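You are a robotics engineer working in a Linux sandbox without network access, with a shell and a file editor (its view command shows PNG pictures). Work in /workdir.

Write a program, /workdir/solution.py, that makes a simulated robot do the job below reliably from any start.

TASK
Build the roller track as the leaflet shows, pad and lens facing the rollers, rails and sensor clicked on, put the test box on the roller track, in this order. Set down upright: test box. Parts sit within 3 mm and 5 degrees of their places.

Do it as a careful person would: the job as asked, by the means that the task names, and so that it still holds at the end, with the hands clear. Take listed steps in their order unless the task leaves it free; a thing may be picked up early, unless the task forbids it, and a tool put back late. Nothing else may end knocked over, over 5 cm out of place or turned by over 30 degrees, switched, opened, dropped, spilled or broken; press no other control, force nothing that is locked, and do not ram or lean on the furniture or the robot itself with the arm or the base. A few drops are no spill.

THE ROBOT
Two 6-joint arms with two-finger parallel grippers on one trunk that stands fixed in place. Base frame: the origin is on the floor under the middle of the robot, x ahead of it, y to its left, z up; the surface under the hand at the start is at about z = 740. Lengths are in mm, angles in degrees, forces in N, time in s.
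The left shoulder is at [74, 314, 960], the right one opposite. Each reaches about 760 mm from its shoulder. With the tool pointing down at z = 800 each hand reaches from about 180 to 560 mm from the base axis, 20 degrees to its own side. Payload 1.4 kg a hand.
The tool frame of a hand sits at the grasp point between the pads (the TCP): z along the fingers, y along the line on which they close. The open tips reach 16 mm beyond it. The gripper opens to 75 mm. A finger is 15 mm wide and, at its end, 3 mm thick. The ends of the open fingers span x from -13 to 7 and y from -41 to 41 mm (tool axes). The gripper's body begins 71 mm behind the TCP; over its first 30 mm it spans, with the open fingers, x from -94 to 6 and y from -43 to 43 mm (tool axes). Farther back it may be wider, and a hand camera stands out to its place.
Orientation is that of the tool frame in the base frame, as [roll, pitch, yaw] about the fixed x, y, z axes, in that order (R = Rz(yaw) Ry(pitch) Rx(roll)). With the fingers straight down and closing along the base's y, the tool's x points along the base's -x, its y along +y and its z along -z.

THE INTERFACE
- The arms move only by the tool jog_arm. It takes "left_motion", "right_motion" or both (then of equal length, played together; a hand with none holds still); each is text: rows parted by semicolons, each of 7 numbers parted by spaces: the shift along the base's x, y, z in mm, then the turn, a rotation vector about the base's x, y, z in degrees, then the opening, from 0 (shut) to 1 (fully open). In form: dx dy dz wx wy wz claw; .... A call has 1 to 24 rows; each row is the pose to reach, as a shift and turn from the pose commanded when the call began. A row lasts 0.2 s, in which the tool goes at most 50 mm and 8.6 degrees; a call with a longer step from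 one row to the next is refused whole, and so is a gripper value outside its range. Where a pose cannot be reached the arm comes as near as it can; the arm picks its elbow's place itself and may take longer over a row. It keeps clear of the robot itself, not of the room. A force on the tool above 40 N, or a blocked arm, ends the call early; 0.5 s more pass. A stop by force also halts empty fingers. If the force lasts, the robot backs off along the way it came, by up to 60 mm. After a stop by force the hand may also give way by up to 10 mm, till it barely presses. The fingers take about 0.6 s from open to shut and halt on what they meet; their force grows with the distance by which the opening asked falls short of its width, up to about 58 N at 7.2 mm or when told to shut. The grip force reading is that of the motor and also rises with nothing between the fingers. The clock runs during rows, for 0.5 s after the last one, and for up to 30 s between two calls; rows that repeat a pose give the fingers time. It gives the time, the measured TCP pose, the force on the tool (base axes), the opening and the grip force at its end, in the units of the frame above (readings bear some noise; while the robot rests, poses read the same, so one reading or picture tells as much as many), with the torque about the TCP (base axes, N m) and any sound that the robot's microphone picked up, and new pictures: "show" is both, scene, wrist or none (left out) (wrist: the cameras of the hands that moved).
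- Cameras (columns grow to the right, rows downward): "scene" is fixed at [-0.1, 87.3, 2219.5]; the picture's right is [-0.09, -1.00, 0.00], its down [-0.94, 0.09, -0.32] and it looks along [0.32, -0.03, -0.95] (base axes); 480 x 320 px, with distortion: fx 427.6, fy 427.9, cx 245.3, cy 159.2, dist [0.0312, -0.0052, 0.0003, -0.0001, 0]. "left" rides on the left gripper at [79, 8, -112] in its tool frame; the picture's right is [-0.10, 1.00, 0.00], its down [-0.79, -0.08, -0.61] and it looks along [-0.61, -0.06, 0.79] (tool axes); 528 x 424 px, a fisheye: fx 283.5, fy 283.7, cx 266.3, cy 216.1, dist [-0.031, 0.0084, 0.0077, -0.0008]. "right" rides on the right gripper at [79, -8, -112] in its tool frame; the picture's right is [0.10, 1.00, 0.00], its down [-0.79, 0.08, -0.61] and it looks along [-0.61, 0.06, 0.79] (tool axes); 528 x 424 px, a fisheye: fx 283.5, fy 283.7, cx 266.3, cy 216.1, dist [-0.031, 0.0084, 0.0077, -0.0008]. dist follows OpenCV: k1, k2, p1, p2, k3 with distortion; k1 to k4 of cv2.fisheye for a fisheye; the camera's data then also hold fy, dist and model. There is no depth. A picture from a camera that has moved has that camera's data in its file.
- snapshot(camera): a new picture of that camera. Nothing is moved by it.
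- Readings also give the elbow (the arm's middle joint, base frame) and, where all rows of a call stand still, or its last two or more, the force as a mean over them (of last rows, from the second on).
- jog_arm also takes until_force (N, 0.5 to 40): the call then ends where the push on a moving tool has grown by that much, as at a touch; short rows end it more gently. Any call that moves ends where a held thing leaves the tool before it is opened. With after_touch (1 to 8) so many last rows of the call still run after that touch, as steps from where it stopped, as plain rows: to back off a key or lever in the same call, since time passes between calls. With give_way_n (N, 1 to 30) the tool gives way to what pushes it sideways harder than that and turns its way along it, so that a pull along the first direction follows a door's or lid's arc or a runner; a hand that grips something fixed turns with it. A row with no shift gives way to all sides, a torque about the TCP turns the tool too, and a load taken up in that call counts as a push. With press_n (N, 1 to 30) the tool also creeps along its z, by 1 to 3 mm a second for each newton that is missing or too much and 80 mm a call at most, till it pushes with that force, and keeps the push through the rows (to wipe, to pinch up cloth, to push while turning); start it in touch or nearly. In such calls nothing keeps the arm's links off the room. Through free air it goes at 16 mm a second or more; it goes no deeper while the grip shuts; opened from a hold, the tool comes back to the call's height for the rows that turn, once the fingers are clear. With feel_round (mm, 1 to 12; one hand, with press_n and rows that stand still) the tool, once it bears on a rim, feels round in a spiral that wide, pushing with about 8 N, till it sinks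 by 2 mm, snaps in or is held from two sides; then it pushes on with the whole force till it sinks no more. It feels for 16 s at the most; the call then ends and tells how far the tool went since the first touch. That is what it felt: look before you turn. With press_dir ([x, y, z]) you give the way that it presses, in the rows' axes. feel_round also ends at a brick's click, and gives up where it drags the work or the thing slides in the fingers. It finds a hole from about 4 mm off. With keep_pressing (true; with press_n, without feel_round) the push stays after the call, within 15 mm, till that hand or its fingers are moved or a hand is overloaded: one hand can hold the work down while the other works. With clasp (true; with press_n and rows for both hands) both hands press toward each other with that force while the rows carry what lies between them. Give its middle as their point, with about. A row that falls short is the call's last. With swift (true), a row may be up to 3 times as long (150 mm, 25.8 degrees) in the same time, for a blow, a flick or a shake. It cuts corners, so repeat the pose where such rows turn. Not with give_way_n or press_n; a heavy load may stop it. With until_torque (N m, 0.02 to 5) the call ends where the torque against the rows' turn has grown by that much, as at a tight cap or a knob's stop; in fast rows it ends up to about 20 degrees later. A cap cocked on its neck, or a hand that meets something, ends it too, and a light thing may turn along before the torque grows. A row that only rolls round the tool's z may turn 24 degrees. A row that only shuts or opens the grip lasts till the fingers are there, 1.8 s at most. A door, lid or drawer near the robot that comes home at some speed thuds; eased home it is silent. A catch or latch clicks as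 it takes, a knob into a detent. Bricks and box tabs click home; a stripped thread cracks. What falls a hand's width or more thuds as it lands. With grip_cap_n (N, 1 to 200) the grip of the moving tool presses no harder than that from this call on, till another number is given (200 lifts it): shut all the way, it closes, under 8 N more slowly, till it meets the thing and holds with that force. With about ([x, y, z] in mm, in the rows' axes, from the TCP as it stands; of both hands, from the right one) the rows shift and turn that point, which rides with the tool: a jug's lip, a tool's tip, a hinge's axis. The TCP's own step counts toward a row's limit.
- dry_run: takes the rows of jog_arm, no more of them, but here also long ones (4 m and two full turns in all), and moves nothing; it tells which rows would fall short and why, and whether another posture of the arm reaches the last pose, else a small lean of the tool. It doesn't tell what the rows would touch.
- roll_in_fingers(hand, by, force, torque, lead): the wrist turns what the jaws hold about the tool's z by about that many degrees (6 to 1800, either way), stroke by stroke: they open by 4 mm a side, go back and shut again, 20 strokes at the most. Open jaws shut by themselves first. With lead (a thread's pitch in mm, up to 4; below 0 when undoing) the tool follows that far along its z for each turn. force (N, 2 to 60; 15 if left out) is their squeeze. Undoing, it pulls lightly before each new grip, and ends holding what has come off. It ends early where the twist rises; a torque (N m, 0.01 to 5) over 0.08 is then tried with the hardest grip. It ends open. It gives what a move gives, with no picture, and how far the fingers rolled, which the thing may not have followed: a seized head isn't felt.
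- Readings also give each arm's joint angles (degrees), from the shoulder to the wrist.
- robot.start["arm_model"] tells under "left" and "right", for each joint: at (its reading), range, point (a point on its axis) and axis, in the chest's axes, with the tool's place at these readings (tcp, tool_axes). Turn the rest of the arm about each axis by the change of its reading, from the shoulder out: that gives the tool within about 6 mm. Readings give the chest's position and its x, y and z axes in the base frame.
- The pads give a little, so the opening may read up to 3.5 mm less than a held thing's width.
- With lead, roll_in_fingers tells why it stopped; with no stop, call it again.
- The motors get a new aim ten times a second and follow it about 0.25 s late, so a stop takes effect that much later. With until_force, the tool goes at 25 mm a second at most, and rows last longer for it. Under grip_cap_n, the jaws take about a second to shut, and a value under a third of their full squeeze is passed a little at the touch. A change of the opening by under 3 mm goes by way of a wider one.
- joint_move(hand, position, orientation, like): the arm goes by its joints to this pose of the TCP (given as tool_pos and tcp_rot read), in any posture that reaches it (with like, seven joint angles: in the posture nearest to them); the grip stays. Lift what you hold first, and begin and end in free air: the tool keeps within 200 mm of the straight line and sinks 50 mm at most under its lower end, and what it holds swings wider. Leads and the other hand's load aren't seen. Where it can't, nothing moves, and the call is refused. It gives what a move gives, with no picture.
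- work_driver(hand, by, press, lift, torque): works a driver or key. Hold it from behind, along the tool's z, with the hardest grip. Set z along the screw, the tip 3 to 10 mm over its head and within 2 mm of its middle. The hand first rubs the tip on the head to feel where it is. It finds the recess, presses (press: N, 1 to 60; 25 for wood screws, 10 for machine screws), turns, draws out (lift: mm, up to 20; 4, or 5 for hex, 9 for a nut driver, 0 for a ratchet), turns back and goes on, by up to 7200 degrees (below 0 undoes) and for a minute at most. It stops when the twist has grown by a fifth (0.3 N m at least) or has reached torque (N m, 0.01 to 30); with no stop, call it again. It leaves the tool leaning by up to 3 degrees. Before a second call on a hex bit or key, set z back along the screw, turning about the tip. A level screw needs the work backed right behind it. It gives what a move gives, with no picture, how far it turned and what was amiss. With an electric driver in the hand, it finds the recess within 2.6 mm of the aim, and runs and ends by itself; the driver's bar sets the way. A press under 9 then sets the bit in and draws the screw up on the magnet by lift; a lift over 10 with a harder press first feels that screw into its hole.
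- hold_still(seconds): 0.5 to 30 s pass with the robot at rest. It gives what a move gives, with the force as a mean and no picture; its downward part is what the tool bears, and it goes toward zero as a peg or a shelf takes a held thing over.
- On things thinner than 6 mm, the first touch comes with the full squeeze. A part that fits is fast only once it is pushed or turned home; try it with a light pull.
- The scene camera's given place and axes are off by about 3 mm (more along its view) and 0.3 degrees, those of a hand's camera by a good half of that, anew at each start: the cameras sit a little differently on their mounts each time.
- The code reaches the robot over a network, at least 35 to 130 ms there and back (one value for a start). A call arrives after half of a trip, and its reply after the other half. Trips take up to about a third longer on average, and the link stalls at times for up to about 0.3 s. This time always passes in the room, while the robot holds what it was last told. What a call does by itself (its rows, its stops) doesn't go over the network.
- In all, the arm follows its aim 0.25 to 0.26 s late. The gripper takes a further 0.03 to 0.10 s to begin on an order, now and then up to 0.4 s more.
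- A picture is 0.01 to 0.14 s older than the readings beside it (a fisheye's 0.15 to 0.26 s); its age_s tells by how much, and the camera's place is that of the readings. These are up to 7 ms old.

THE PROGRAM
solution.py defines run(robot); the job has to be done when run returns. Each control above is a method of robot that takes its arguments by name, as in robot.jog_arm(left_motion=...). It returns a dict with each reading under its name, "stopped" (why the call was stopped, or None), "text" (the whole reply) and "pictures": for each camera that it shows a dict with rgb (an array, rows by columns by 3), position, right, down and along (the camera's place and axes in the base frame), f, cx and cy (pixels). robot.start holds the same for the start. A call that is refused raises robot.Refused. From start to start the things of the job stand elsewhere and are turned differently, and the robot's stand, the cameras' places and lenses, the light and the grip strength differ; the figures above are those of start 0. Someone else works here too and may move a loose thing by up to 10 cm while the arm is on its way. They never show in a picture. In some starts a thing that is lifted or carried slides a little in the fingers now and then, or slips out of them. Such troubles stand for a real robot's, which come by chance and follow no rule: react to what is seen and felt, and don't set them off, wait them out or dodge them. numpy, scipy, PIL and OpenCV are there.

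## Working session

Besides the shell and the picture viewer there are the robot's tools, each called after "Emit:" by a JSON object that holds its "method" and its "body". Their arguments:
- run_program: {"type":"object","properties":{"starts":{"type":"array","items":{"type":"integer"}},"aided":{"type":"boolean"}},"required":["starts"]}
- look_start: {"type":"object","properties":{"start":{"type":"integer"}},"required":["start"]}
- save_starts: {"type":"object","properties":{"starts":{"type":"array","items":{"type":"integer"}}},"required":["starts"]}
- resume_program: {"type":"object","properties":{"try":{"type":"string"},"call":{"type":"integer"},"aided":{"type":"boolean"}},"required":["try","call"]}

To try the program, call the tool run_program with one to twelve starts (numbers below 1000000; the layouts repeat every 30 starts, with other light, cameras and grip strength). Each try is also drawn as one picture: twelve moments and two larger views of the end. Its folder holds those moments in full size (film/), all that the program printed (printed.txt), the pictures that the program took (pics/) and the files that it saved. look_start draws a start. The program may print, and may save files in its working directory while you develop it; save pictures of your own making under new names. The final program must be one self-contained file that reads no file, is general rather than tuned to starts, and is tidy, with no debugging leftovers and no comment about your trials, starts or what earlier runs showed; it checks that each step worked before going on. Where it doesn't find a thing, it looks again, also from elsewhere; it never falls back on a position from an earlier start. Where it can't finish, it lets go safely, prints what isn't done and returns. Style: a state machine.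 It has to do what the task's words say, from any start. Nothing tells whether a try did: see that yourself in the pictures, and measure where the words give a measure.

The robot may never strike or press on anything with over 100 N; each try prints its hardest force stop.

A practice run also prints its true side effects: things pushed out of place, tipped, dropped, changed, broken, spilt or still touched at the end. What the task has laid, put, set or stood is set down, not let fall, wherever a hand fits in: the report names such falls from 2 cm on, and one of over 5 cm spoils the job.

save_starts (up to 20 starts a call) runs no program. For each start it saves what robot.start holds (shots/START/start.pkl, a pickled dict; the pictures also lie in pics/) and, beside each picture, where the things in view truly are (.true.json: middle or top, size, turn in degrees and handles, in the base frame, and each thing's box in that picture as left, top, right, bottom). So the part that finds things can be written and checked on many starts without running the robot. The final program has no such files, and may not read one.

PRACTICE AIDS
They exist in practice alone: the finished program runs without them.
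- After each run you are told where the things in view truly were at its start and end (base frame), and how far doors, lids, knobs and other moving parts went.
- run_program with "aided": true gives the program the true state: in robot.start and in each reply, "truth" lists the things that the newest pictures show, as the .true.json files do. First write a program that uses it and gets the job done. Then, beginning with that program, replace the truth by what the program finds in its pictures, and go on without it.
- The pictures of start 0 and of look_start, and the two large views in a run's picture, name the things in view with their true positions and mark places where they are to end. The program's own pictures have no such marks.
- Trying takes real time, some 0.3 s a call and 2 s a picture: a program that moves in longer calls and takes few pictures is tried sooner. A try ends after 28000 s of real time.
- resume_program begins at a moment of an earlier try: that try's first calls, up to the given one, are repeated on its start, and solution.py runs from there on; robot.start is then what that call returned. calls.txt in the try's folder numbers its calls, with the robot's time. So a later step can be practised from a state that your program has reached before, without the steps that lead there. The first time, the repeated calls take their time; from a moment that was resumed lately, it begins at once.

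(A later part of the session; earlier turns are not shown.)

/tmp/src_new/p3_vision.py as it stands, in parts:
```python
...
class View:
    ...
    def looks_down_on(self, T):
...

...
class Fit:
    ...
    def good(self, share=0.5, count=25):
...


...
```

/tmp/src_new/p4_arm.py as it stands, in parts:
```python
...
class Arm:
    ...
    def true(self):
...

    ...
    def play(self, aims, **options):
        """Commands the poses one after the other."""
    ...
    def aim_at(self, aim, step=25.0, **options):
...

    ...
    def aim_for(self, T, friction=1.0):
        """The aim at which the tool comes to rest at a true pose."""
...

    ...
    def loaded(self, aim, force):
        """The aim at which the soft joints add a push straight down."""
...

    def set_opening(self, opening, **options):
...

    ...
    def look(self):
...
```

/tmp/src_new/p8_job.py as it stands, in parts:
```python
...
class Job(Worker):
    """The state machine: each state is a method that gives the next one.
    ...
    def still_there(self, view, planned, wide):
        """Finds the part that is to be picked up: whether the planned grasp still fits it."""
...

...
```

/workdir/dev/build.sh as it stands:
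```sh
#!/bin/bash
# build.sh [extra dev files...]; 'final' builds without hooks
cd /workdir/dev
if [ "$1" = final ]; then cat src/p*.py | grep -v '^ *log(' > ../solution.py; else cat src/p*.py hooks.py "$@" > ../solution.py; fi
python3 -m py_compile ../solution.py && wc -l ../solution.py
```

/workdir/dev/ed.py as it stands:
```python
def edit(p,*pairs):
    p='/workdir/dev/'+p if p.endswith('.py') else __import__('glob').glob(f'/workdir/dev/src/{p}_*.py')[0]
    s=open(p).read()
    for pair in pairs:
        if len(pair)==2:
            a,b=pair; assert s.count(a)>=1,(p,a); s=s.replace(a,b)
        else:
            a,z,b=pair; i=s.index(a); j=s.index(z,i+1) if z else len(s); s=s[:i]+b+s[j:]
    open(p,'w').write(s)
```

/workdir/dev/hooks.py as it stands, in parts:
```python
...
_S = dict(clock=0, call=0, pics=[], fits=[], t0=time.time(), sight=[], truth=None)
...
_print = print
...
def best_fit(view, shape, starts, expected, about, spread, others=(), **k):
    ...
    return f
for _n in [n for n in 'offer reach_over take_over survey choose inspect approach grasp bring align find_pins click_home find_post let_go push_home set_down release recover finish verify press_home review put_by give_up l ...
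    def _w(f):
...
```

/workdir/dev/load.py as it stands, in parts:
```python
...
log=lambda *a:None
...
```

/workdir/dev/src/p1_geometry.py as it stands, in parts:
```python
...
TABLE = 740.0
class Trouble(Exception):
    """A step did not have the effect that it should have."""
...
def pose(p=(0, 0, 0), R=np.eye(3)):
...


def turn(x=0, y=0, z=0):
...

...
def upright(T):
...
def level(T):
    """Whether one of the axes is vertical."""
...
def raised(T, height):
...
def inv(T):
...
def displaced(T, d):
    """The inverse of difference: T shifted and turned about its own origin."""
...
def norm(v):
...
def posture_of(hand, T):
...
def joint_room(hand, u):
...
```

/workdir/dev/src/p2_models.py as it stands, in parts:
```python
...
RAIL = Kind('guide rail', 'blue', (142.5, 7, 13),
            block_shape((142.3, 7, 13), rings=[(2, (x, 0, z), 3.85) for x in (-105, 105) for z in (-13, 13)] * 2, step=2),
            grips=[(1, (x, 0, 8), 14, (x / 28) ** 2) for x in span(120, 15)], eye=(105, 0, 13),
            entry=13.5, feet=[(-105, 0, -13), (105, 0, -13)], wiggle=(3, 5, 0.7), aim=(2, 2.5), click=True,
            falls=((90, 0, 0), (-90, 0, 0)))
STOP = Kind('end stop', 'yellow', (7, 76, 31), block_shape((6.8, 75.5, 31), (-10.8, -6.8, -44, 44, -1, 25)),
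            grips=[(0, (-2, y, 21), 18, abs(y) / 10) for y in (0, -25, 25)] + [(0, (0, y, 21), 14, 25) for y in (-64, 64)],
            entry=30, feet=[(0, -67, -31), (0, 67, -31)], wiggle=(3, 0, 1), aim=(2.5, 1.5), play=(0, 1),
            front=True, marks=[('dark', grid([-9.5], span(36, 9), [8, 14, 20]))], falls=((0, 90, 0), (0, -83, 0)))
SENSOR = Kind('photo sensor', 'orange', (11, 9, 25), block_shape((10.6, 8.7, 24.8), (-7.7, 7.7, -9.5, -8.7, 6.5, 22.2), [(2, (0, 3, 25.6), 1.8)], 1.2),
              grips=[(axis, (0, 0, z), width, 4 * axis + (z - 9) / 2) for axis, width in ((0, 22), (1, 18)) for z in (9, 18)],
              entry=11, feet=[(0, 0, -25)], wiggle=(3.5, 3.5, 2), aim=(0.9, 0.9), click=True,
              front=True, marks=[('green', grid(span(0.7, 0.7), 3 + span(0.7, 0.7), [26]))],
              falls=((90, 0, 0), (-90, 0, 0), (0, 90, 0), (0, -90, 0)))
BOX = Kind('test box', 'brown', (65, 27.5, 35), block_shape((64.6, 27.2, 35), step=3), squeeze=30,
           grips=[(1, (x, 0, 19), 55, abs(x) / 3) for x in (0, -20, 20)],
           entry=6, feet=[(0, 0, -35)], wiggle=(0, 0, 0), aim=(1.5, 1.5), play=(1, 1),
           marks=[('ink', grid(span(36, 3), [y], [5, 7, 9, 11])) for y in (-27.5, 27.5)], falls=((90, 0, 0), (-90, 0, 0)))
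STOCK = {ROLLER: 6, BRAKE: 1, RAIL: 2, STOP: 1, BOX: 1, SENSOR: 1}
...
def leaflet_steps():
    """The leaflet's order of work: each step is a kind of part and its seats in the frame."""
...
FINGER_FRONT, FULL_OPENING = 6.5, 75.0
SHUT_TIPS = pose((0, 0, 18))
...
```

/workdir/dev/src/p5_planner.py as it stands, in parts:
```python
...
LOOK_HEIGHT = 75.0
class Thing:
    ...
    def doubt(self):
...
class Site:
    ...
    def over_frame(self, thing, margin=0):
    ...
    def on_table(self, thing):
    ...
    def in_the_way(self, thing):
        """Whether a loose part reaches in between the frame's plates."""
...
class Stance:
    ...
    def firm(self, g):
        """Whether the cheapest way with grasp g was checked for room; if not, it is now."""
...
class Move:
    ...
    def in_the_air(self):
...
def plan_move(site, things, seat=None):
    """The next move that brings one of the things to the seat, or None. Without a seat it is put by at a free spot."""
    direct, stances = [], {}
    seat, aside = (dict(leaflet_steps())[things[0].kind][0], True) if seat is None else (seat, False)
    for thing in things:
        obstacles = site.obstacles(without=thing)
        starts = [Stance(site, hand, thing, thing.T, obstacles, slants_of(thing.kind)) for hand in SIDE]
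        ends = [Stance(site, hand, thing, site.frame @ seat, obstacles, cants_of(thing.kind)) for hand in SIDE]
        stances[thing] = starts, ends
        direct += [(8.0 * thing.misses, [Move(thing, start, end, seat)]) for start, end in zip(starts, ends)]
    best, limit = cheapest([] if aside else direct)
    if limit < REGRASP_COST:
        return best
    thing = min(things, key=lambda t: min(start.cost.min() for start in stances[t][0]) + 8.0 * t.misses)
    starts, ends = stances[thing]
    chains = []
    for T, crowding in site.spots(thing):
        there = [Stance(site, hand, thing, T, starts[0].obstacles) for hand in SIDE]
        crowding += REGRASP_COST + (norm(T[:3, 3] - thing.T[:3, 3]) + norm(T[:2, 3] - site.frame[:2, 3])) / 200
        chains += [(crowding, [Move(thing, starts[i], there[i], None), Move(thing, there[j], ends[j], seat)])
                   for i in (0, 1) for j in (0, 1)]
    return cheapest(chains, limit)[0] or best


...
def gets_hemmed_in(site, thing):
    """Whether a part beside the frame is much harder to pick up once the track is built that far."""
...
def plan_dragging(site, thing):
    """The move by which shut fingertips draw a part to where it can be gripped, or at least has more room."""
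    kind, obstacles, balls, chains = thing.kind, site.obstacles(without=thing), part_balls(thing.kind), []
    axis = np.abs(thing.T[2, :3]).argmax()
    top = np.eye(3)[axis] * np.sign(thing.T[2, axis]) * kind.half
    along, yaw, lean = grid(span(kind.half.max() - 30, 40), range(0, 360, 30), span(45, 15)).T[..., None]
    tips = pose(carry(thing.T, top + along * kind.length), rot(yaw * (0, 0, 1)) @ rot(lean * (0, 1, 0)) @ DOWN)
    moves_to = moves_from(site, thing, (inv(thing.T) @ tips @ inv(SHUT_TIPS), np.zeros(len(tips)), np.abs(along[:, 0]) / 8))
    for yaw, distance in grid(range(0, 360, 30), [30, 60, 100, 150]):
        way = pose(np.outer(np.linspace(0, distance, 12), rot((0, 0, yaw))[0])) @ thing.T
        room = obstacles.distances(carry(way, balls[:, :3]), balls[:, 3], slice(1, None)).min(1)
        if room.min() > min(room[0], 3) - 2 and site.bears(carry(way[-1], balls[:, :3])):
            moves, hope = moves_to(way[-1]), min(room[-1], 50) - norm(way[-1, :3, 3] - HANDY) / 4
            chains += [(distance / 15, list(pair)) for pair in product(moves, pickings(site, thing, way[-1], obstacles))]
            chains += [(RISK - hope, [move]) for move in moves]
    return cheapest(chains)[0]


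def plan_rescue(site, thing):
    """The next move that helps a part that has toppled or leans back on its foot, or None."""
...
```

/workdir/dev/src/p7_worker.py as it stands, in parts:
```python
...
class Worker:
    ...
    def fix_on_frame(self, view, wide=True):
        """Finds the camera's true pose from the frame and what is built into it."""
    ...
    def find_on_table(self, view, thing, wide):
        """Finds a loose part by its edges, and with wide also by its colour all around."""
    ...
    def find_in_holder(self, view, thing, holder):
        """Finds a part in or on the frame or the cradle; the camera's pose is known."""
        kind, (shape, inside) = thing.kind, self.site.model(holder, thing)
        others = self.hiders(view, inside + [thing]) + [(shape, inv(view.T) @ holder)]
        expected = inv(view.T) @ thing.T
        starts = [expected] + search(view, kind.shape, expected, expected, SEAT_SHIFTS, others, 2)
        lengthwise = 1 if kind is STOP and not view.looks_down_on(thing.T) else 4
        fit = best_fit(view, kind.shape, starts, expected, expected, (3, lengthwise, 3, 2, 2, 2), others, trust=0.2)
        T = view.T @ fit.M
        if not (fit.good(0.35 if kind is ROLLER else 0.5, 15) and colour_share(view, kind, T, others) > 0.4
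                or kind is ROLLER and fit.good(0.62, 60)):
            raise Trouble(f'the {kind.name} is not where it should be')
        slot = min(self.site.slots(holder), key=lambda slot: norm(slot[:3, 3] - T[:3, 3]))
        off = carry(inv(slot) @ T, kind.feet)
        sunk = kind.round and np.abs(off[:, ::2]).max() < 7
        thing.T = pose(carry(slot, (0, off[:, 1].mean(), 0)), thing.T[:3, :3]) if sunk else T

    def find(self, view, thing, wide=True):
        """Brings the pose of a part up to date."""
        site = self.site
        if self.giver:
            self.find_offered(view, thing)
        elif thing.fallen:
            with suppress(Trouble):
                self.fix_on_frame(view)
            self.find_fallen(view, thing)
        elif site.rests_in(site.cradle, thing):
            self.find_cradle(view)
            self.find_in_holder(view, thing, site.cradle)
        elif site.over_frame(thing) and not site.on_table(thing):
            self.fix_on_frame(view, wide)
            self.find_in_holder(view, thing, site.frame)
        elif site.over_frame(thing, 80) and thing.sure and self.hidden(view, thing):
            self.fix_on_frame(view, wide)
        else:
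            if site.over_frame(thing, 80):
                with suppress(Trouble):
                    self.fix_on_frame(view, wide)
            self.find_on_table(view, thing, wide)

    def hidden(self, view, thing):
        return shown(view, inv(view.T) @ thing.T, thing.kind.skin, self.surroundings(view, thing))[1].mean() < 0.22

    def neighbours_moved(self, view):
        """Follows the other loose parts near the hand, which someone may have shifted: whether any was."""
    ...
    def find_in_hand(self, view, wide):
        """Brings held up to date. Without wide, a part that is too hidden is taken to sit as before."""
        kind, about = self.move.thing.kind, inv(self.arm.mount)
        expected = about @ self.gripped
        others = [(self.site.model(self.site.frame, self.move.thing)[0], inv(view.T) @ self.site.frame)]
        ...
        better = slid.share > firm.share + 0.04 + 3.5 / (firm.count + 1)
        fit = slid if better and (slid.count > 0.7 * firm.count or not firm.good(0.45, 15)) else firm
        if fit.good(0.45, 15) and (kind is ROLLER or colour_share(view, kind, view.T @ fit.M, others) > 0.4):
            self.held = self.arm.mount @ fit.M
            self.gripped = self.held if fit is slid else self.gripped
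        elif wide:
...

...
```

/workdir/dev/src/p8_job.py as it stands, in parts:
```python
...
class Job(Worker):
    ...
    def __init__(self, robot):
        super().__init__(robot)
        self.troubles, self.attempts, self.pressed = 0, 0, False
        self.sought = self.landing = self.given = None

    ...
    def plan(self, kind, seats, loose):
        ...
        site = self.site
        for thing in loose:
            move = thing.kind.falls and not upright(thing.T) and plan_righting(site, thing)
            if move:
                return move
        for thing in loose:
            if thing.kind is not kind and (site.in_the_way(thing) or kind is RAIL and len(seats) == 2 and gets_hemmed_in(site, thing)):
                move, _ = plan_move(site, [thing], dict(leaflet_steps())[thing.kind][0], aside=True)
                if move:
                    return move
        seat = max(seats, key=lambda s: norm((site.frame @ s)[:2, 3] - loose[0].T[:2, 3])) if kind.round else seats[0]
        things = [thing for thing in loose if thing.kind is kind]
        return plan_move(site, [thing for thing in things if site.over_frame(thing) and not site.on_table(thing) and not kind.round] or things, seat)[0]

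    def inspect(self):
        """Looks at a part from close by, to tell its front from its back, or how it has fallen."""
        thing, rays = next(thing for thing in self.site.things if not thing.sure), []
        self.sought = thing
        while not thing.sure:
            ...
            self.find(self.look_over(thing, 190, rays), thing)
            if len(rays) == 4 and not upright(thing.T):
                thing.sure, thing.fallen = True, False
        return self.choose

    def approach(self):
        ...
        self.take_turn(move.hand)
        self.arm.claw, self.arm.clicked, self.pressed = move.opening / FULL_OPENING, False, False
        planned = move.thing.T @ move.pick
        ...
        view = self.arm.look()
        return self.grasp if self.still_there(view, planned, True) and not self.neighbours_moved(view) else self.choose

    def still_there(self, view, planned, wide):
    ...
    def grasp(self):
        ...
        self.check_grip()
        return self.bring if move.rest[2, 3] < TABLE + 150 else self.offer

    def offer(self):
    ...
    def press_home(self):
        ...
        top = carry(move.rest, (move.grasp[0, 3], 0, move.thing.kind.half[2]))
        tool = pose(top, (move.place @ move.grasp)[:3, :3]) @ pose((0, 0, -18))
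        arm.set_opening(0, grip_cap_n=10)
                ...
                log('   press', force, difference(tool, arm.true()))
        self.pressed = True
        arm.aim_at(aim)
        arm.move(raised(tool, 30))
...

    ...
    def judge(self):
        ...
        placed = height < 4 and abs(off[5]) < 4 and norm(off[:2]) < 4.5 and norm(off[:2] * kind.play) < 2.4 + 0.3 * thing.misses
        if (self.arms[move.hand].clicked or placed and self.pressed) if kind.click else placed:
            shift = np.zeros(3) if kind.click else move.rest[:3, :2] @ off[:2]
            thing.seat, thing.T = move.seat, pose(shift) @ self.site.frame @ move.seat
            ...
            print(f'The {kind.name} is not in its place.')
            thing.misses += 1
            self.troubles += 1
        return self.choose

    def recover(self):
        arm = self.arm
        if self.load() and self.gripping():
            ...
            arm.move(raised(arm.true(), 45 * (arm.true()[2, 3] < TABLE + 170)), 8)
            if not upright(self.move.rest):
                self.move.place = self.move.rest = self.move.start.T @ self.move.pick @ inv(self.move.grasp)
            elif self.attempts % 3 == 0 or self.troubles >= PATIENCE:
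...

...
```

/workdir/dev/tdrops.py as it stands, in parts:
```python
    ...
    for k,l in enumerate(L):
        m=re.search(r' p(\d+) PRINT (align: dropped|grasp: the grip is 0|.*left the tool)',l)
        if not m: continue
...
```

```bash
cd /workdir/dev; cat > /tmp/e.py <<'EOF'
from ed import edit
edit('p5',
('''    direct, stances = [], {}
    seat, aside = (dict(leaflet_steps())[things[0].kind][0], True) if seat is None else (seat, False)
''','''    direct, stances, aside = [], {}, seat is None
    if aside:
        seat = dict(leaflet_steps())[things[0].kind][0]
'''))
edit('p7',
('''        lengthwise = 1 if kind is STOP and not view.looks_down_on(thing.T) else 4
        fit = best_fit(view, kind.shape, starts, expected, expected, (3, lengthwise, 3, 2, 2, 2), others, trust=0.2)
''','''        lengthwise = 1 if kind is STOP and not view.looks_down_on(thing.T) else 4
        spread = (3, lengthwise, 3, 2, 2, 2) if level(thing.T) else kind.stride / 3
        fit = best_fit(view, kind.shape, starts, expected, expected, spread, others, trust=0.2)
'''),
('''        elif site.over_frame(thing, 80) and thing.sure and self.hidden(view, thing):
            self.fix_on_frame(view, wide)
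        else:
            if site.over_frame(thing, 80):
                with suppress(Trouble):
                    self.fix_on_frame(view, wide)
            self.find_on_table(view, thing, wide)
''','''        elif site.over_frame(thing, 80) and thing.sure and self.hidden(view, thing):
            self.fix_on_frame(view, wide)
        else:
            if site.over_frame(thing, 80):
                with suppress(Trouble):
                    self.fix_on_frame(view, wide)
            if level(thing.T) and site.on_table(thing):
                self.find_on_table(view, thing, wide)
            else:
                self.find_in_holder(view, thing, site.frame)
'''),
('''        fit = slid if better and (slid.count > 0.7 * firm.count or not firm.good(0.45, 15)) else firm
''','''        fit = slid if better and (slid.count > 0.7 * firm.count or not firm.good(0.45, 15)) else firm
        if wide and not fit.good(0.45, 15):
            fit = slid = best_fit(view, kind.shape, starts, expected, about, (6, 3, 6, 5, 6, 5), others)
'''))
edit('p8',
('''        for thing in loose:
            move = thing.kind.falls and not upright''','''    def inspect''','''        for thing in loose:
            move = thing.kind.falls and not upright(thing.T) and plan_rescue(site, thing)
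            if move:
                return move
        for thing in loose:
            if thing.kind is not kind and site.in_the_way(thing):
                return plan_move(site, [thing]) or plan_dragging(site, thing)
            move = thing.kind is not kind is RAIL and len(seats) == 2 and gets_hemmed_in(site, thing) and plan_move(site, [thing])
            if move:
                return move
        things = [thing for thing in loose if thing.kind is kind]
        if kind.round:
            return plan_move(site, things, max(seats, key=lambda s: norm((site.frame @ s - things[0].T)[:2, 3])))
        things = [thing for thing in things if site.over_frame(thing) and not site.on_table(thing)] or things
        return plan_move(site, things, seats[0]) or plan_dragging(site, things[0])

'''),
('''            if len(rays) == 4 and not upright(thing.T):
''','''            if len(rays) == 4 and thing.fallen:
'''),
('''        return self.grasp if self.still_there(view, planned, True) and not self.neighbours_moved(view) else self.choose
''','''        if not self.still_there(view, planned, True) or self.neighbours_moved(view):
            return self.choose
        return self.grasp if move.width else self.drag
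'''),
('''self.arm.claw, self.arm.clicked, self.pressed = move.opening / FULL_OPENING, False, False''','''self.arm.claw, self.arm.clicked = move.opening / FULL_OPENING, False'''),
('''self.troubles, self.attempts, self.pressed = 0, 0, False''','''self.troubles = self.attempts = 0'''),
('''        self.pressed = True
''',''),
('''        return self.bring if move.rest[2, 3] < TABLE + 150 else self.offer
''','''        return self.offer if move.in_the_air() else self.bring

    def drag(self):
        """Draws a part that cannot be gripped out into the open, with the shut fingertips pressed on its top."""
        arm, move, thing = self.arm, self.move, self.move.thing
        way = (move.rest - thing.T)[:3, 3]
        self.troubles += 1
        arm.set_opening(0, grip_cap_n=10)
        for _ in range(2):
            arm.move(raised(thing.T @ move.pick, 25), 12)
            self.find(arm.look(), thing, False)
        tools = pose(np.outer(np.linspace(0, 1, int(norm(way) / 8) + 2), way)) @ thing.T @ move.pick
        aims = np.array([arm.loaded(arm.aim_for(tool, friction=0), 8) for tool in tools])
        with suppress(Trouble):
            arm.aim_at(aims[0], 6)
            arm.play(aims)
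        thing.T = pose((arm.true() - tools[0])[:3, 3] * (1, 1, 0)) @ thing.T
        thing.doubt()
        arm.move(raised(arm.true(), LOOK_HEIGHT), 15)
        return self.choose
'''),
('''@ pose((0, 0, -18))''','''@ inv(SHUT_TIPS)'''),
('''        if (self.arms[move.hand].clicked or placed and self.pressed) if kind.click else placed:
''','''        if self.arms[move.hand].clicked if kind.click else placed:
'''),
('''            thing.misses += 1
            self.troubles += 1
        return self.choose
''','''            thing.misses += 1
            self.troubles += 1
            if placed and kind is RAIL and RAIL in self.site.dropped:    # upside down, it looks the same but does not click
                thing.T = thing.T @ turn(x=180)
        return self.choose
'''),
('''            if not upright(self.move.rest):
''','''            if self.move.in_the_air():
'''),
)
edit('hooks.py',("'offer reach_over","'drag offer reach_over"))
EOF
python3 /tmp/e.py && ./build.sh && grep -n "def release" -A12 src/p8*
```

```text
Traceback (most recent call last):
  File "/tmp/e.py", line 1, in <module>
    from ed import edit
ModuleNotFoundError: No module named 'ed'
```

```bash
cd /workdir/dev; cp /workdir/solution.py /tmp/solution_028.py; PYTHONPATH=. python3 /tmp/e.py && ./build.sh && grep -n "def release" -A12 src/p8*
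```

```text
2524 ../solution.py
348:    def release(self):
349-        arm, move = self.arm, self.move
350-        arm.aim_at(raised(arm.aim_for(arm.true()), -3))
351-        if not upright(move.thing.T):
352-            move.thing.doubt()
353-        move.thing.T, self.held = move.rest, None
354-        arm.set_opening(move.opening)
355-        arm.move(backed(arm.true(), LOOK_HEIGHT), step=20)
356-        return self.press_home if move.seat is not None and move.thing.kind.click and not arm.clicked else self.verify
357-
358-    def press_home(self):
359-        """Presses with the shut fingertips on a part that is on its pins but has not clicked."""
360-        arm, move = self.arm, self.move
```

```bash
cd /workdir/dev; cat > slip.py <<'EOF'


# practice scenario: lift each part in turn and let it go; the program has to stand it up again
_plan, _bring = Job.plan, Job.bring
def _plan2(self, kind, seats, loose):
    if _S['start'] < 30000: return _plan(self, kind, seats, loose)
    down = [t for t in loose if t.kind.falls and not upright(t.T)]
    for t in down:
        if t.misses < 50:
            m = plan_rescue(self.site, t)
            if m: return m
            _print('NO RESCUE', t.kind.name); log('NO RESCUE', t.kind.name); t.misses = 50
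    done = _S.setdefault('done', [])
    order = [t for k in (RAIL, STOP, SENSOR, BOX) for t in loose if t.kind is k and upright(t.T)]
    for t in order:
        if sum(k is t.kind for k in done) < STOCK[t.kind] and not getattr(t, 'let', 0):
            m = plan_move(self.site, [t], dict(leaflet_steps())[t.kind][0])
            if m: _S['slip'] = t; log('TROUBLES', self.troubles); self.troubles = 0; return m
    _print('SCENARIO OVER')
Job.plan = _plan2
def _bring2(self):
    m = self.move; t = m.thing; arm = self.arm
    if _S.get('slip') is not t: return _bring(self)
    _S['slip'] = None; t.let = 1; _S['done'].append(t.kind); rnd = np.random.default_rng(_S['start'] * 7 + len(_S['done']))
    harsh = (_S['start'] // 30) % 2
    T = arm.true(); hinge = np.cross(T[:3, 1], (0, 0, 1)); h = rnd.uniform(25, 70)
    A = displaced(T, np.r_[0, 0, h - 75, 0, 0, 0]) if not harsh else displaced(T, np.r_[rnd.normal(size=2) * 15, h / 2 - 35, rnd.choice([-1, 1]) * rnd.uniform(10, 30) * hinge])
    if joint_room(arm.hand, posture_of(arm.hand, A)) < 0: A = T
    log('DROP', t.kind.name, h)
    arm.move(A, 20); arm.claw = (m.width + 7) / 75
    arm.aim_at(pose((*(rnd.normal(size=2) * 15), 25)) @ arm.aim, 10); arm.set_opening(m.width + 14)
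    arm.opening = 0 if t.kind is BOX else arm.opening
    raise Trouble('dropped ' + t.kind.name)
_bring2.__name__ = 'bring'
Job.bring = _bring2
EOF
./build.sh slip.py; cat load.py | head -30; sed -i 's/align: dropped|/align: dropped|bring: dropped|/' tdrops.py
```

```text
2559 ../solution.py
import os; os.environ['OMP_NUM_THREADS']='1';os.environ['OPENBLAS_NUM_THREADS']='1'
import sys,pickle,json,glob,time; sys.path.insert(0,'/workdir/dev')
import view as vw
log=lambda *a:None
for _f in sorted(glob.glob('/workdir/dev/src/p*.py'))+['/workdir/dev/truthsite.py']: exec(compile(open(_f).read(),_f,'exec'))
np.set_printoptions(precision=2,suppress=True,linewidth=200)
def truth_of(s): return json.load(open(f'/workdir/shots/{s%30}/pics/000_scene.true.json'))['things']
```

Emit:
{"method": "run_program", "body": {"starts": [30001,30035,30007,30041], "aided": true}}

```text
start 30001: the program ran to its end; ended at 414 s after 127 calls; force stops 0; side effects: none; picture: runs/029_start30001/film.png
truly, at the start (base frame, mm): track roller middle [355.0, 254.0, 766.0], turned -153.0 degrees; track roller middle [392.0, 273.0, 766.0], turned -153.0 degrees; track roller middle [467.0, 311.0, 766.0], turned -153.0 degrees; track roller middle [504.0, 331.0, 766.0], turned -153.0 degrees; track roller middle [541.0, 350.0, 766.0], turned -153.0 degrees; brake roller middle [429.0, 292.0, 766.0], turned -153.0 degrees; track roller middle [579.0, 369.0, 766.0], turned -153.0 degrees; end stop middle [597.0, -441.0, 771.0], turned -118.0 degrees; guide rail middle [292.0, -12.0, 753.0], turned 103.0 degrees; guide rail middle [213.0, -123.0, 753.0], turned -90.0 degrees; photo sensor middle [317.0, -238.0, 765.0], turned -38.0 degrees; test box middle [345.0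, -405.0, 775.0], turned 113.0 degrees; roller track top [455.0, -41.0, 796.0], turned -90.0 degrees; roller cradle middle [466.0, 311.0, 754.0], turned -63.0 degrees
truly, at the end (base frame, mm): track roller middle [355.0, 254.0, 766.0], turned -153.0 degrees; track roller middle [392.0, 273.0, 766.0], turned -153.0 degrees; track roller middle [467.0, 311.0, 766.0], turned -153.0 degrees; track roller middle [504.0, 331.0, 766.0], turned -153.0 degrees; track roller middle [541.0, 350.0, 766.0], turned -153.0 degrees; brake roller middle [429.0, 292.0, 766.0], turned -153.0 degrees; track roller middle [579.0, 369.0, 766.0], turned -153.0 degrees; end stop middle [585.0, -439.0, 771.0], turned -116.0 degrees; guide rail middle [298.0, -13.0, 753.0], turned 108.0 degrees; guide rail middle [225.0, -121.0, 753.0], turned -86.0 degrees; photo sensor middle [317.0, -239.0, 765.0], turned -38.0 degrees; test box middle [339.0, -404.0, 775.0], turned 112.0 degrees; roller track top [455.0, -41.0, 796.0], turned -90.0 degrees
bring: dropped guide rail
bring: dropped guide rail
bring: dropped end stop
bring: dropped photo sensor
bring: dropped test box
SCENARIO OVER
There is no way to place the track roller.
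Not done: track roller, track roller, track roller, track roller, track roller, track roller, brake roller, gu

start 30035: the program ran to its end; ended at 2259 s after 1011 calls; force stops 0; side effects: test box was let fall 5 cm into its place; picture: runs/029_start30035/film.png
truly, at the start (base frame, mm): track roller middle [283.0, 211.0, 766.0], turned -171.0 degrees; track roller middle [325.0, 217.0, 766.0], turned -171.0 degrees; track roller middle [408.0, 230.0, 766.0], turned -171.0 degrees; track roller middle [449.0, 236.0, 766.0], turned -171.0 degrees; track roller middle [491.0, 242.0, 766.0], turned -171.0 degrees; brake roller middle [366.0, 223.0, 766.0], turned -171.0 degrees; track roller middle [532.0, 249.0, 766.0], turned -171.0 degrees; end stop middle [383.0, -435.0, 771.0], turned 79.0 degrees; guide rail middle [256.0, -146.0, 753.0], turned 96.0 degrees; guide rail middle [329.0, -137.0, 753.0], turned -92.0 degrees; photo sensor middle [632.0, -380.0, 765.0], turned -57.0 degrees; test box middle [454.0, -335.0, 775.0], turned 36.0 degrees; roller track top [455.0, -91.0, 796.0], turned -90.0 degrees; roller cradle middle [407.0, 230.0, 754.0], turned -81.0 degrees
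truly, at the end (base frame, mm): track roller middle [283.0, 211.0, 766.0], turned -171.0 degrees; track roller middle [325.0, 217.0, 766.0], turned -171.0 degrees; track roller middle [408.0, 230.0, 766.0], turned -171.0 degrees; track roller middle [449.0, 236.0, 766.0], turned -171.0 degrees; track roller middle [491.0, 242.0, 766.0], turned -171.0 degrees; brake roller middle [366.0, 223.0, 766.0], turned -171.0 degrees; track roller middle [532.0, 249.0, 766.0], turned -171.0 degrees; end stop middle [306.0, 57.0, 784.0], turned -61.0 degrees; guide rail middle [519.0, 99.0, 753.0], turned 1.0 degrees; guide rail middle [302.0, -133.0, 753.0], turned 91.0 degrees; photo sensor middle [613.0, -516.0, 765.0], turned -150.0 degrees; test box middle [437.0, -356.0, 775.0], turned 35.0 degrees; roller track top [455.0, -91.0, 796.0], turned -90.0 degrees
bring: dropped guide rail
grasp: the grip is 0.0 mm wide, not 26
grasp: the grip is 0.0 mm wide, not 14
bring: dropped guide rail
bring: dropped end stop
bring: dropped photo sensor
SCENARIO OVER
Not done: track roller, track roller, track roller, track roller, track roller, track roller, brake roller, gu

start 30007: the program ran to its end; ended at 749 s after 239 calls; force stops 0; side effects: test box was let fall 3 cm into its place; picture: runs/029_start30007/film.png
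truly, at the start (base frame, mm): track roller middle [418.0, 478.0, 766.0], turned 172.0 degrees; track roller middle [460.0, 472.0, 766.0], turned 172.0 degrees; track roller middle [543.0, 460.0, 766.0], turned 172.0 degrees; track roller middle [584.0, 454.0, 766.0], turned 172.0 degrees; track roller middle [626.0, 448.0, 766.0], turned 172.0 degrees; brake roller middle [501.0, 466.0, 766.0], turned 172.0 degrees; track roller middle [667.0, 442.0, 766.0], turned 172.0 degrees; end stop middle [545.0, -183.0, 771.0], turned 44.0 degrees; guide rail middle [323.0, 106.0, 753.0], turned 87.0 degrees; guide rail middle [377.0, 58.0, 753.0], turned -90.0 degrees; photo sensor middle [510.0, 96.0, 765.0], turned -138.0 degrees; test box middle [408.0, -222.0, 775.0], turned 51.0 degrees; roller track top [505.0, 109.0, 796.0], turned -90.0 degrees; roller cradle middle [542.0, 460.0, 754.0], turned -98.0 degrees
truly, at the end (base frame, mm): track roller middle [418.0, 478.0, 766.0], turned 172.0 degrees; track roller middle [460.0, 472.0, 766.0], turned 172.0 degrees; track roller middle [543.0, 460.0, 766.0], turned 172.0 degrees; track roller middle [584.0, 454.0, 766.0], turned 172.0 degrees; track roller middle [626.0, 448.0, 766.0], turned 172.0 degrees; brake roller middle [501.0, 466.0, 766.0], turned 172.0 degrees; track roller middle [667.0, 442.0, 766.0], turned 172.0 degrees; end stop middle [538.0, -181.0, 771.0], turned 43.0 degrees; guide rail middle [304.0, 58.0, 753.0], turned -90.0 degrees; guide rail middle [383.0, 60.0, 753.0], turned -94.0 degrees; photo sensor middle [652.0, 209.0, 765.0], turned -150.0 degrees; test box middle [392.0, -226.0, 775.0], turned 52.0 degrees; roller track top [505.0, 109.0, 796.0], turned -90.0 degrees
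bring: dropped guide rail
bring: dropped guide rail
bring: dropped end stop
bring: dropped photo sensor
bring: dropped test box
SCENARIO OVER
There is no way to place the track roller.
Not done: track roller, track roller, track roller, track roller, track roller, track roller, brake roller, gu

start 30041: the program ran to its end; ended at 1519 s after 447 calls; force stops 0; side effects: test box was let fall 4 cm into its place; picture: runs/029_start30041/film.png
truly, at the start (base frame, mm): track roller middle [392.0, 365.0, 766.0], turned 157.0 degrees; track roller middle [430.0, 348.0, 766.0], turned 157.0 degrees; track roller middle [507.0, 315.0, 766.0], turned 157.0 degrees; track roller middle [546.0, 298.0, 766.0], turned 157.0 degrees; track roller middle [584.0, 282.0, 766.0], turned 157.0 degrees; brake roller middle [469.0, 331.0, 766.0], turned 157.0 degrees; track roller middle [623.0, 265.0, 766.0], turned 157.0 degrees; end stop middle [528.0, 13.0, 771.0], turned 7.0 degrees; guide rail middle [306.0, -7.0, 753.0], turned -91.0 degrees; guide rail middle [370.0, -65.0, 753.0], turned 78.0 degrees; photo sensor middle [532.0, -282.0, 765.0], turned -139.0 degrees; test box middle [580.0, -441.0, 775.0], turned -1.0 degrees; roller track top [505.0, 9.0, 796.0], turned -90.0 degrees; roller cradle middle [507.0, 315.0, 754.0], turned -113.0 degrees
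truly, at the end (base frame, mm): track roller middle [392.0, 365.0, 766.0], turned 157.0 degrees; track roller middle [430.0, 348.0, 766.0], turned 157.0 degrees; track roller middle [507.0, 315.0, 766.0], turned 157.0 degrees; track roller middle [546.0, 298.0, 766.0], turned 157.0 degrees; track roller middle [584.0, 282.0, 766.0], turned 157.0 degrees; brake roller middle [469.0, 331.0, 766.0], turned 157.0 degrees; track roller middle [623.0, 265.0, 766.0], turned 157.0 degrees; end stop middle [314.0, 466.0, 771.0], turned 180.0 degrees; guide rail middle [253.0, 44.0, 753.0], turned 15.0 degrees; guide rail middle [370.0, -64.0, 753.0], turned 75.0 degrees; photo sensor middle [455.0, -334.0, 765.0], turned 60.0 degrees; test box middle [592.0, -439.0, 775.0], turned 0.0 degrees; roller track top [505.0, 9.0, 796.0], turned -90.0 degrees
grasp: the grip is 0.0 mm wide, not 14
bring: dropped guide rail
bring: dropped guide rail
bring: dropped end stop
grasp: the end stop is not where it was
bring: dropped photo sensor
SCENARIO OVER
Not done: track roller, track roller, track roller, track roller, track roller, track roller, brake roller, gu
```

```bash
cd /workdir/dev; cat > st.sh <<'EOF'
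#!/bin/bash
# st.sh RUN_START : the story in short
grep -E "PRINT|DROP|STATE (approach|drag|offer|take_over)|  lie|righting|REPLY [a-z]|snap|pop|CRASH|Trace" /workdir/runs/${1%_*}_start${1#*_}/log.txt | sed -E 's/^ *([0-9]+) +([0-9]+)s c[0-9]+ /\2s /; s/STATE //; s/ tool \[.*//; s/REPLY (.*) \[.stopped.*/REPLY \1/; s/REPLY None .*heard/heard/' | tr -s ' ' | sed 's/\[ /[/g; s/ \]/]/g' | cut -c1-${W:-130} | grep -vE "${X:-zzzz}"
EOF
chmod +x st.sh; ./st.sh 029_30035 | head -150
```

```text
75s p4 approach guide rail right seat [256.8 -144.9 753.] [523.8 -84.4 811.]
102s p6 DROP guide rail 51.2078679047136
109s p6 PRINT bring: dropped guide rail
145s p7 lie [-1. -0.1 0.] [214.2 -160.2 747.] 1.34 1.33
164s p7 righting 85.23815368319254
164s p7 approach guide rail right via [214.2 -160.2 747.] [300. 0. 950.]
202s p8 righting 102.65867742314163
202s p8 approach guide rail right via [208. -159.7 747.] [380. -0. 950.]
235s p9 righting 107.80236132172062
235s p9 approach guide rail right via [207.2 -162.4 747.] [380. 0. 950.]
268s p11 PRINT grasp: the grip is 0.0 mm wide, not 26
299s p12 lie [-1. -0.1 0.] [218.1 -166. 747.] 1.45 1.42
340s p12 righting 90.60120052500272
340s p12 approach guide rail right via [218.1 -166. 747.] [380. 0. 950.]
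379s p13 righting 92.36832453504772
379s p13 approach guide rail right via [217.1 -161.7 747.] [380. 0. 950.]
408s p14 righting 95.67771908200456
408s p14 approach guide rail right via [211.9 -161.5 747.] [380. 0. 950.]
435s p16 offer
457s p17 approach guide rail left via [378.3 1.8 937.1] [378.3 1.8 937.1]
483s p19 take_over
546s p21 lie [0. 0. 1.] [508.3 105.2 753.] 1.45 1.35
546s p21 approach guide rail right seat [329.8 -131.9 753.] [523.8 -84.4 811.]
594s p23 PRINT grasp: the grip is 0.0 mm wide, not 14
623s p24 lie [0. 0. 1.] [329.8 -141.5 753.] 1.47 1.37
623s p24 approach guide rail right seat [329.8 -141.5 753.] [523.8 -84.4 811.]
664s p26 DROP guide rail 27.76820144030116
669s p26 PRINT bring: dropped guide rail
700s p27 lie [-1. 0.1 0.] [304.2 -135.9 747.] 1.43 1.40
718s p27 righting 44.35884094708199
718s p27 approach guide rail right via [304.2 -135.9 747.] [300. 0. 950.]
760s p29 offer
774s p30 approach guide rail left via [302.4 -0.6 947.1] [302.4 -0.6 947.1]
799s p32 take_over
854s p34 lie [0. 0. 1.] [302.4 -127.5 753.] 1.47 1.37
855s p34 approach end stop right via [378.4 -428.7 771.] [456.8 -484.9 771.]
897s p36 DROP end stop 44.768019643564706
905s p36 PRINT bring: dropped end stop
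937s p37 lie [0.2 1. 0.1] [376. -489.1 750.8] 1.45 1.45
985s p38 lie [-0.2 -1. 0.1] [357.9 -501.2 750.8] 1.44 1.38
1030s p39 lie [-0.2 -1. 0.1] [375.1 -500.8 750.8] 1.35 1.33
1081s p40 lie [-0.2 -1. 0.1] [362.6 -501.3 750.8] 1.25 1.07
1084s p40 righting 53.459944274723014
1084s p40 approach end stop right via [362.6 -501.3 750.8] [380. 0. 950.]
1118s p42 offer
1132s p43 approach end stop left via [374.8 -3.2 941.] [374.8 -3.2 941.]
1143s p44 approach end stop left via [374.8 -3.2 941.] [374.8 -3.2 941.]
1161s p46 take_over
1236s p48 lie [0. 0. 1.] [304.6 58.1 771.] 1.57 1.33
1236s p48 approach photo sensor right seat [632.5 -376.5 765.] [557.2 -147.1 823.]
1268s p49 approach photo sensor right seat [628.5 -396.1 765.] [557.2 -147.1 823.]
1301s p52 DROP photo sensor 34.71688589285224
1306s p52 PRINT bring: dropped photo sensor
1333s p53 lie [0.6 0.8 0.] [666.8 -358.4 748.7] 1.42 1.11
1344s p53 approach photo sensor right via [666.8 -358.4 748.7] [256.8 -534.9 748.7]
1430s p57 lie [-0.5 -0.9 0.] [254.6 -522.9 748.7] 1.41 1.37
1467s p58 lie [0.5 0.9 0.] [254.1 -524.8 750.6] 1.27 1.23
1503s p59 lie [-0.5 -0.9 0.] [249.7 -525.6 748.7] 1.43 1.22
1509s p59 approach photo sensor right via [249.7 -525.6 748.7] [606.8 -534.9 765.]
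1591s p63 lie [0. 0. 1.] [603.1 -531. 765.] 1.64 1.36
1591s p63 approach test box right seat [456.8 -329.9 775.] [456.8 -84.9 831.]
1624s p65 approach test box right seat [457.9 -328.8 775.] [456.8 -84.9 831.]
1648s p67 approach test box right seat [457.8 -328.8 775.] [456.8 -84.9 831.]
1670s p69 approach test box right seat [457.9 -328.7 775.] [456.8 -84.9 831.]
1695s p71 approach test box right seat [457.9 -328.7 775.] [456.8 -84.9 831.]
1719s p73 approach test box right seat [457.9 -328.7 775.] [456.8 -84.9 831.]
1741s p75 approach test box right seat [457.9 -328.7 775.] [456.8 -84.9 831.]
1764s p77 approach test box right seat [457.9 -328.7 775.] [456.8 -84.9 831.]
1786s p79 approach test box right seat [458. -328.7 775.] [456.8 -84.9 831.]
1808s p81 approach test box right seat [457.8 -328.8 775.] [456.8 -84.9 831.]
1830s p83 approach test box right seat [457.9 -328.8 775.] [456.8 -84.9 831.]
1853s p85 approach test box right seat [458. -328.7 775.] [456.8 -84.9 831.]
1876s p87 approach test box right seat [457.9 -328.7 775.] [456.8 -84.9 831.]
1899s p89 approach test box right seat [457.9 -328.8 775.] [456.8 -84.9 831.]
1921s p91 approach test box right seat [457.9 -328.8 775.] [456.8 -84.9 831.]
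1945s p93 approach test box right seat [457.9 -328.7 775.] [456.8 -84.9 831.]
1967s p95 approach test box right seat [457.9 -328.8 775.] [456.8 -84.9 831.]
1993s p97 approach test box right seat [458. -328.6 775.] [456.8 -84.9 831.]
2016s p99 approach test box right seat [457.9 -328.8 775.] [456.8 -84.9 831.]
2039s p101 approach test box right seat [457.9 -328.7 775.] [456.8 -84.9 831.]
2063s p103 approach test box right seat [458. -328.7 775.] [456.8 -84.9 831.]
2086s p105 approach test box right seat [457.9 -328.6 775.] [456.8 -84.9 831.]
2107s p107 approach test box right seat [457.9 -328.8 775.] [456.8 -84.9 831.]
2130s p109 approach test box right seat [457.9 -328.7 775.] [456.8 -84.9 831.]
2151s p111 approach test box right seat [457.9 -328.7 775.] [456.8 -84.9 831.]
2174s p113 approach test box right seat [457.9 -328.7 775.] [456.8 -84.9 831.]
2198s p115 approach test box right seat [457.8 -328.8 775.] [456.8 -84.9 831.]
2219s p117 approach test box right seat [457.9 -328.8 775.] [456.8 -84.9 831.]
2243s p119 approach test box right seat [457.9 -328.8 775.] [456.8 -84.9 831.]
2264s p121 approach test box right seat [457.9 -328.8 775.] [456.8 -84.9 831.]
2284s p123 approach test box right seat [457.9 -328.7 775.] [456.8 -84.9 831.]
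2306s p125 approach test box right seat [457.9 -328.8 775.] [456.8 -84.9 831.]
2329s p127 approach test box right seat [457.9 -328.7 775.] [456.8 -84.9 831.]
2354s p129 approach test box right seat [457.9 -328.8 775.] [456.8 -84.9 831.]
2377s p131 approach test box right seat [458. -328.7 775.] [456.8 -84.9 831.]
2401s p133 approach test box right seat [457.8 -328.8 775.] [456.8 -84.9 831.]
2421s p135 approach test box right seat [457.9 -328.7 775.] [456.8 -84.9 831.]
2442s p137 approach test box right seat [457.9 -328.7 775.] [456.8 -84.9 831.]
2464s p139 approach test box right seat [458. -328.7 775.] [456.8 -84.9 831.]
2488s p141 approach test box right seat [458. -328.7 775.] [456.8 -84.9 831.]
2512s p143 approach test box right seat [458. -328.6 775.] [456.8 -84.9 831.]
2535s p145 approach test box right seat [457.9 -328.7 775.] [456.8 -84.9 831.]
2557s p147 approach test box right seat [457.9 -328.8 775.] [456.8 -84.9 831.]
2577s p149 approach test box right seat [458. -328.7 775.] [456.8 -84.9 831.]
2600s p151 approach test box right seat [457.9 -328.7 775.] [456.8 -84.9 831.]
2624s p153 approach test box right seat [457.9 -328.7 775.] [456.8 -84.9 831.]
2646s p155 approach test box right seat [457.9 -328.7 775.] [456.8 -84.9 831.]
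2669s p157 approach test box right seat [458. -328.7 775.] [456.8 -84.9 831.]
2691s p159 approach test box right seat [457.9 -328.8 775.] [456.8 -84.9 831.]
2713s p161 approach test box right seat [457.9 -328.7 775.] [456.8 -84.9 831.]
2737s p163 approach test box right seat [457.9 -328.7 775.] [456.8 -84.9 831.]
2758s p165 approach test box right seat [457.9 -328.7 775.] [456.8 -84.9 831.]
2779s p167 approach test box right seat [457.9 -328.7 775.] [456.8 -84.9 831.]
2802s p169 approach test box right seat [457.9 -328.8 775.] [456.8 -84.9 831.]
2823s p171 approach test box right seat [457.9 -328.7 775.] [456.8 -84.9 831.]
2844s p173 approach test box right seat [458. -328.7 775.] [456.8 -84.9 831.]
2864s p175 approach test box right seat [458. -328.6 775.] [456.8 -84.9 831.]
2889s p177 approach test box right seat [458. -328.7 775.] [456.8 -84.9 831.]
2911s p179 approach test box right seat [458. -328.8 775.] [456.8 -84.9 831.]
2934s p181 approach test box right seat [458. -328.7 775.] [456.8 -84.9 831.]
2955s p183 approach test box right seat [457.9 -328.8 775.] [456.8 -84.9 831.]
2976s p185 approach test box right seat [457.9 -328.7 775.] [456.8 -84.9 831.]
2996s p187 approach test box right seat [457.9 -328.7 775.] [456.8 -84.9 831.]
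3018s p189 approach test box right seat [457.9 -328.7 775.] [456.8 -84.9 831.]
3038s p191 approach test box right seat [457.9 -328.7 775.] [456.8 -84.9 831.]
3058s p193 approach test box right seat [457.9 -328.8 775.] [456.8 -84.9 831.]
3077s p195 approach test box right seat [457.8 -328.8 775.] [456.8 -84.9 831.]
3099s p197 approach test box right seat [457.8 -328.7 775.] [456.8 -84.9 831.]
3123s p199 approach test box right seat [457.9 -328.8 775.] [456.8 -84.9 831.]
3147s p201 approach test box right seat [457.9 -328.7 775.] [456.8 -84.9 831.]
3170s p203 approach test box right seat [457.9 -328.8 775.] [456.8 -84.9 831.]
3195s p205 approach test box right seat [457.9 -328.7 775.] [456.8 -84.9 831.]
3218s p207 approach test box right seat [457.9 -328.8 775.] [456.8 -84.9 831.]
3241s p209 approach test box right seat [457.8 -328.8 775.] [456.8 -84.9 831.]
3266s p211 approach test box right seat [457.9 -328.7 775.] [456.8 -84.9 831.]
3287s p213 approach test box right seat [457.9 -328.7 775.] [456.8 -84.9 831.]
3309s p215 approach test box right seat [457.9 -328.7 775.] [456.8 -84.9 831.]
3333s p217 approach test box right seat [458. -328.8 775.] [456.8 -84.9 831.]
3356s p219 approach test box right seat [457.9 -328.7 775.] [456.8 -84.9 831.]
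3379s p221 approach test box right seat [457.9 -328.8 775.] [456.8 -84.9 831.]
3403s p223 approach test box right seat [457.9 -328.7 775.] [456.8 -84.9 831.]
3425s p225 approach test box right seat [457.9 -328.8 775.] [456.8 -84.9 831.]
3448s p227 approach test box right seat [457.9 -328.8 775.] [456.8 -84.9 831.]
3469s p229 approach test box right seat [458. -328.8 775.] [456.8 -84.9 831.]
3491s p231 approach test box right seat [457.9 -328.7 775.] [456.8 -84.9 831.]
3514s p233 approach test box right seat [457.9 -328.8 775.] [456.8 -84.9 831.]
3536s p235 approach test box right seat [458. -328.6 775.] [456.8 -84.9 831.]
3559s p237 approach test box right seat [457.9 -328.8 775.] [456.8 -84.9 831.]
3583s p239 approach test box right seat [457.9 -328.8 775.] [456.8 -84.9 831.]
3608s p241 approach test box right seat [457.8 -328.8 775.] [456.8 -84.9 831.]
```

```bash
cd /workdir/dev; python3 tdrops.py 029
```

```text
30001 7 guide rail true [ -28. -157.   13.] tilt 0 yaw -162.0 | views 1 seat [  82. -242.   13.]
30001 10 guide rail true [  80. -230.   13.] tilt 0 yaw 4.0 | views 1 seat [408. 139.  31.]
30001 13 end stop true [398. 130.  31.] tilt 0 yaw -26.0 | views 2 seat [ 197. -138.   25.]
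30001 17 photo sensor true [ 198. -138.   25.] tilt 0 yaw 52.0 | views 2 seat [ 365. -112.   35.]
30001 21 test box true [ 363. -116.   35.] tilt 0 yaw -158.0 | views 3 None RINT There is no way to place the trac
30007 7 guide rail true [   5. -180.    7.] tilt 90 yaw -167.0 | views 1 via [   5. -180.    7.]
30007 18 guide rail true [  49. -122.   13.] tilt 0 yaw -4.0 | views 1 via [291.  44.  31.]
30007 21 end stop true [290.  33.  31.] tilt 0 yaw 133.0 | views 4 seat [13.  5. 25.]
30007 30 photo sensor true [13.  0. 25.] tilt 0 yaw -31.0 | views 1 via [13. -0. 26.]
30007 42 test box true [ 335. -113.   35.] tilt 0 yaw 142.0 | views 3 None RINT There is no way to place the trac
30035 7 guide rail true [  73. -244.    7.] tilt 90 yaw -175.0 | views 1 via [  73. -243.    7.]
30035 12 guide rail true [  78. -240.    7.] tilt 90 yaw -174.0 | views 1 via [  79. -239.    7.]
30035 24 guide rail true [  56. -128.   13.] tilt 0 yaw -3.0 | views 1 seat [  56. -127.   13.]
30035 27 guide rail true [  50. -153.    7.] tilt 90 yaw -6.0 | views 1 via [  50. -153.    7.]
30035 37 end stop true [404. -84.   8.] tilt 84 yaw 167.0 | views 4 via [416. -97.  11.]
30035 53 photo sensor true [254. 224.   9.] tilt 90 yaw 52.0 | views 1 via [275. 208.   9.]
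30035 244 test box true [265. -18.  35.] tilt 0 yaw 125.0 | views 1 None  PRINT There is no way to place the tr
30041 7 guide rail true [   8. -233.    7.] tilt 90 yaw 8.0 | views 1 via [   8. -232.    7.]
30041 14 guide rail true [ -35. -252.   13.] tilt 0 yaw 104.0 | views 1 seat [  75. -135.   13.]
30041 17 guide rail true [ -35. -252.   13.] tilt 0 yaw 105.0 | views 1 seat [-4. 25. 31.]
30041 20 end stop true [13. 17.  8.] tilt 84 yaw 95.0 | views 5 via [14. 18. 11.]
30041 65 photo sensor true [296.  45.   9.] tilt 90 yaw -24.0 | views 1 via [296.  46.   9.]
30041 74 photo sensor true [534.  61.  11.] tilt 90 yaw 48.0 | views 1 via [534.  60.  11.]
30041 86 test box true [448.  87.  35.] tilt 0 yaw 90.0 | views 2 None RINT There is no way to place the trac
```

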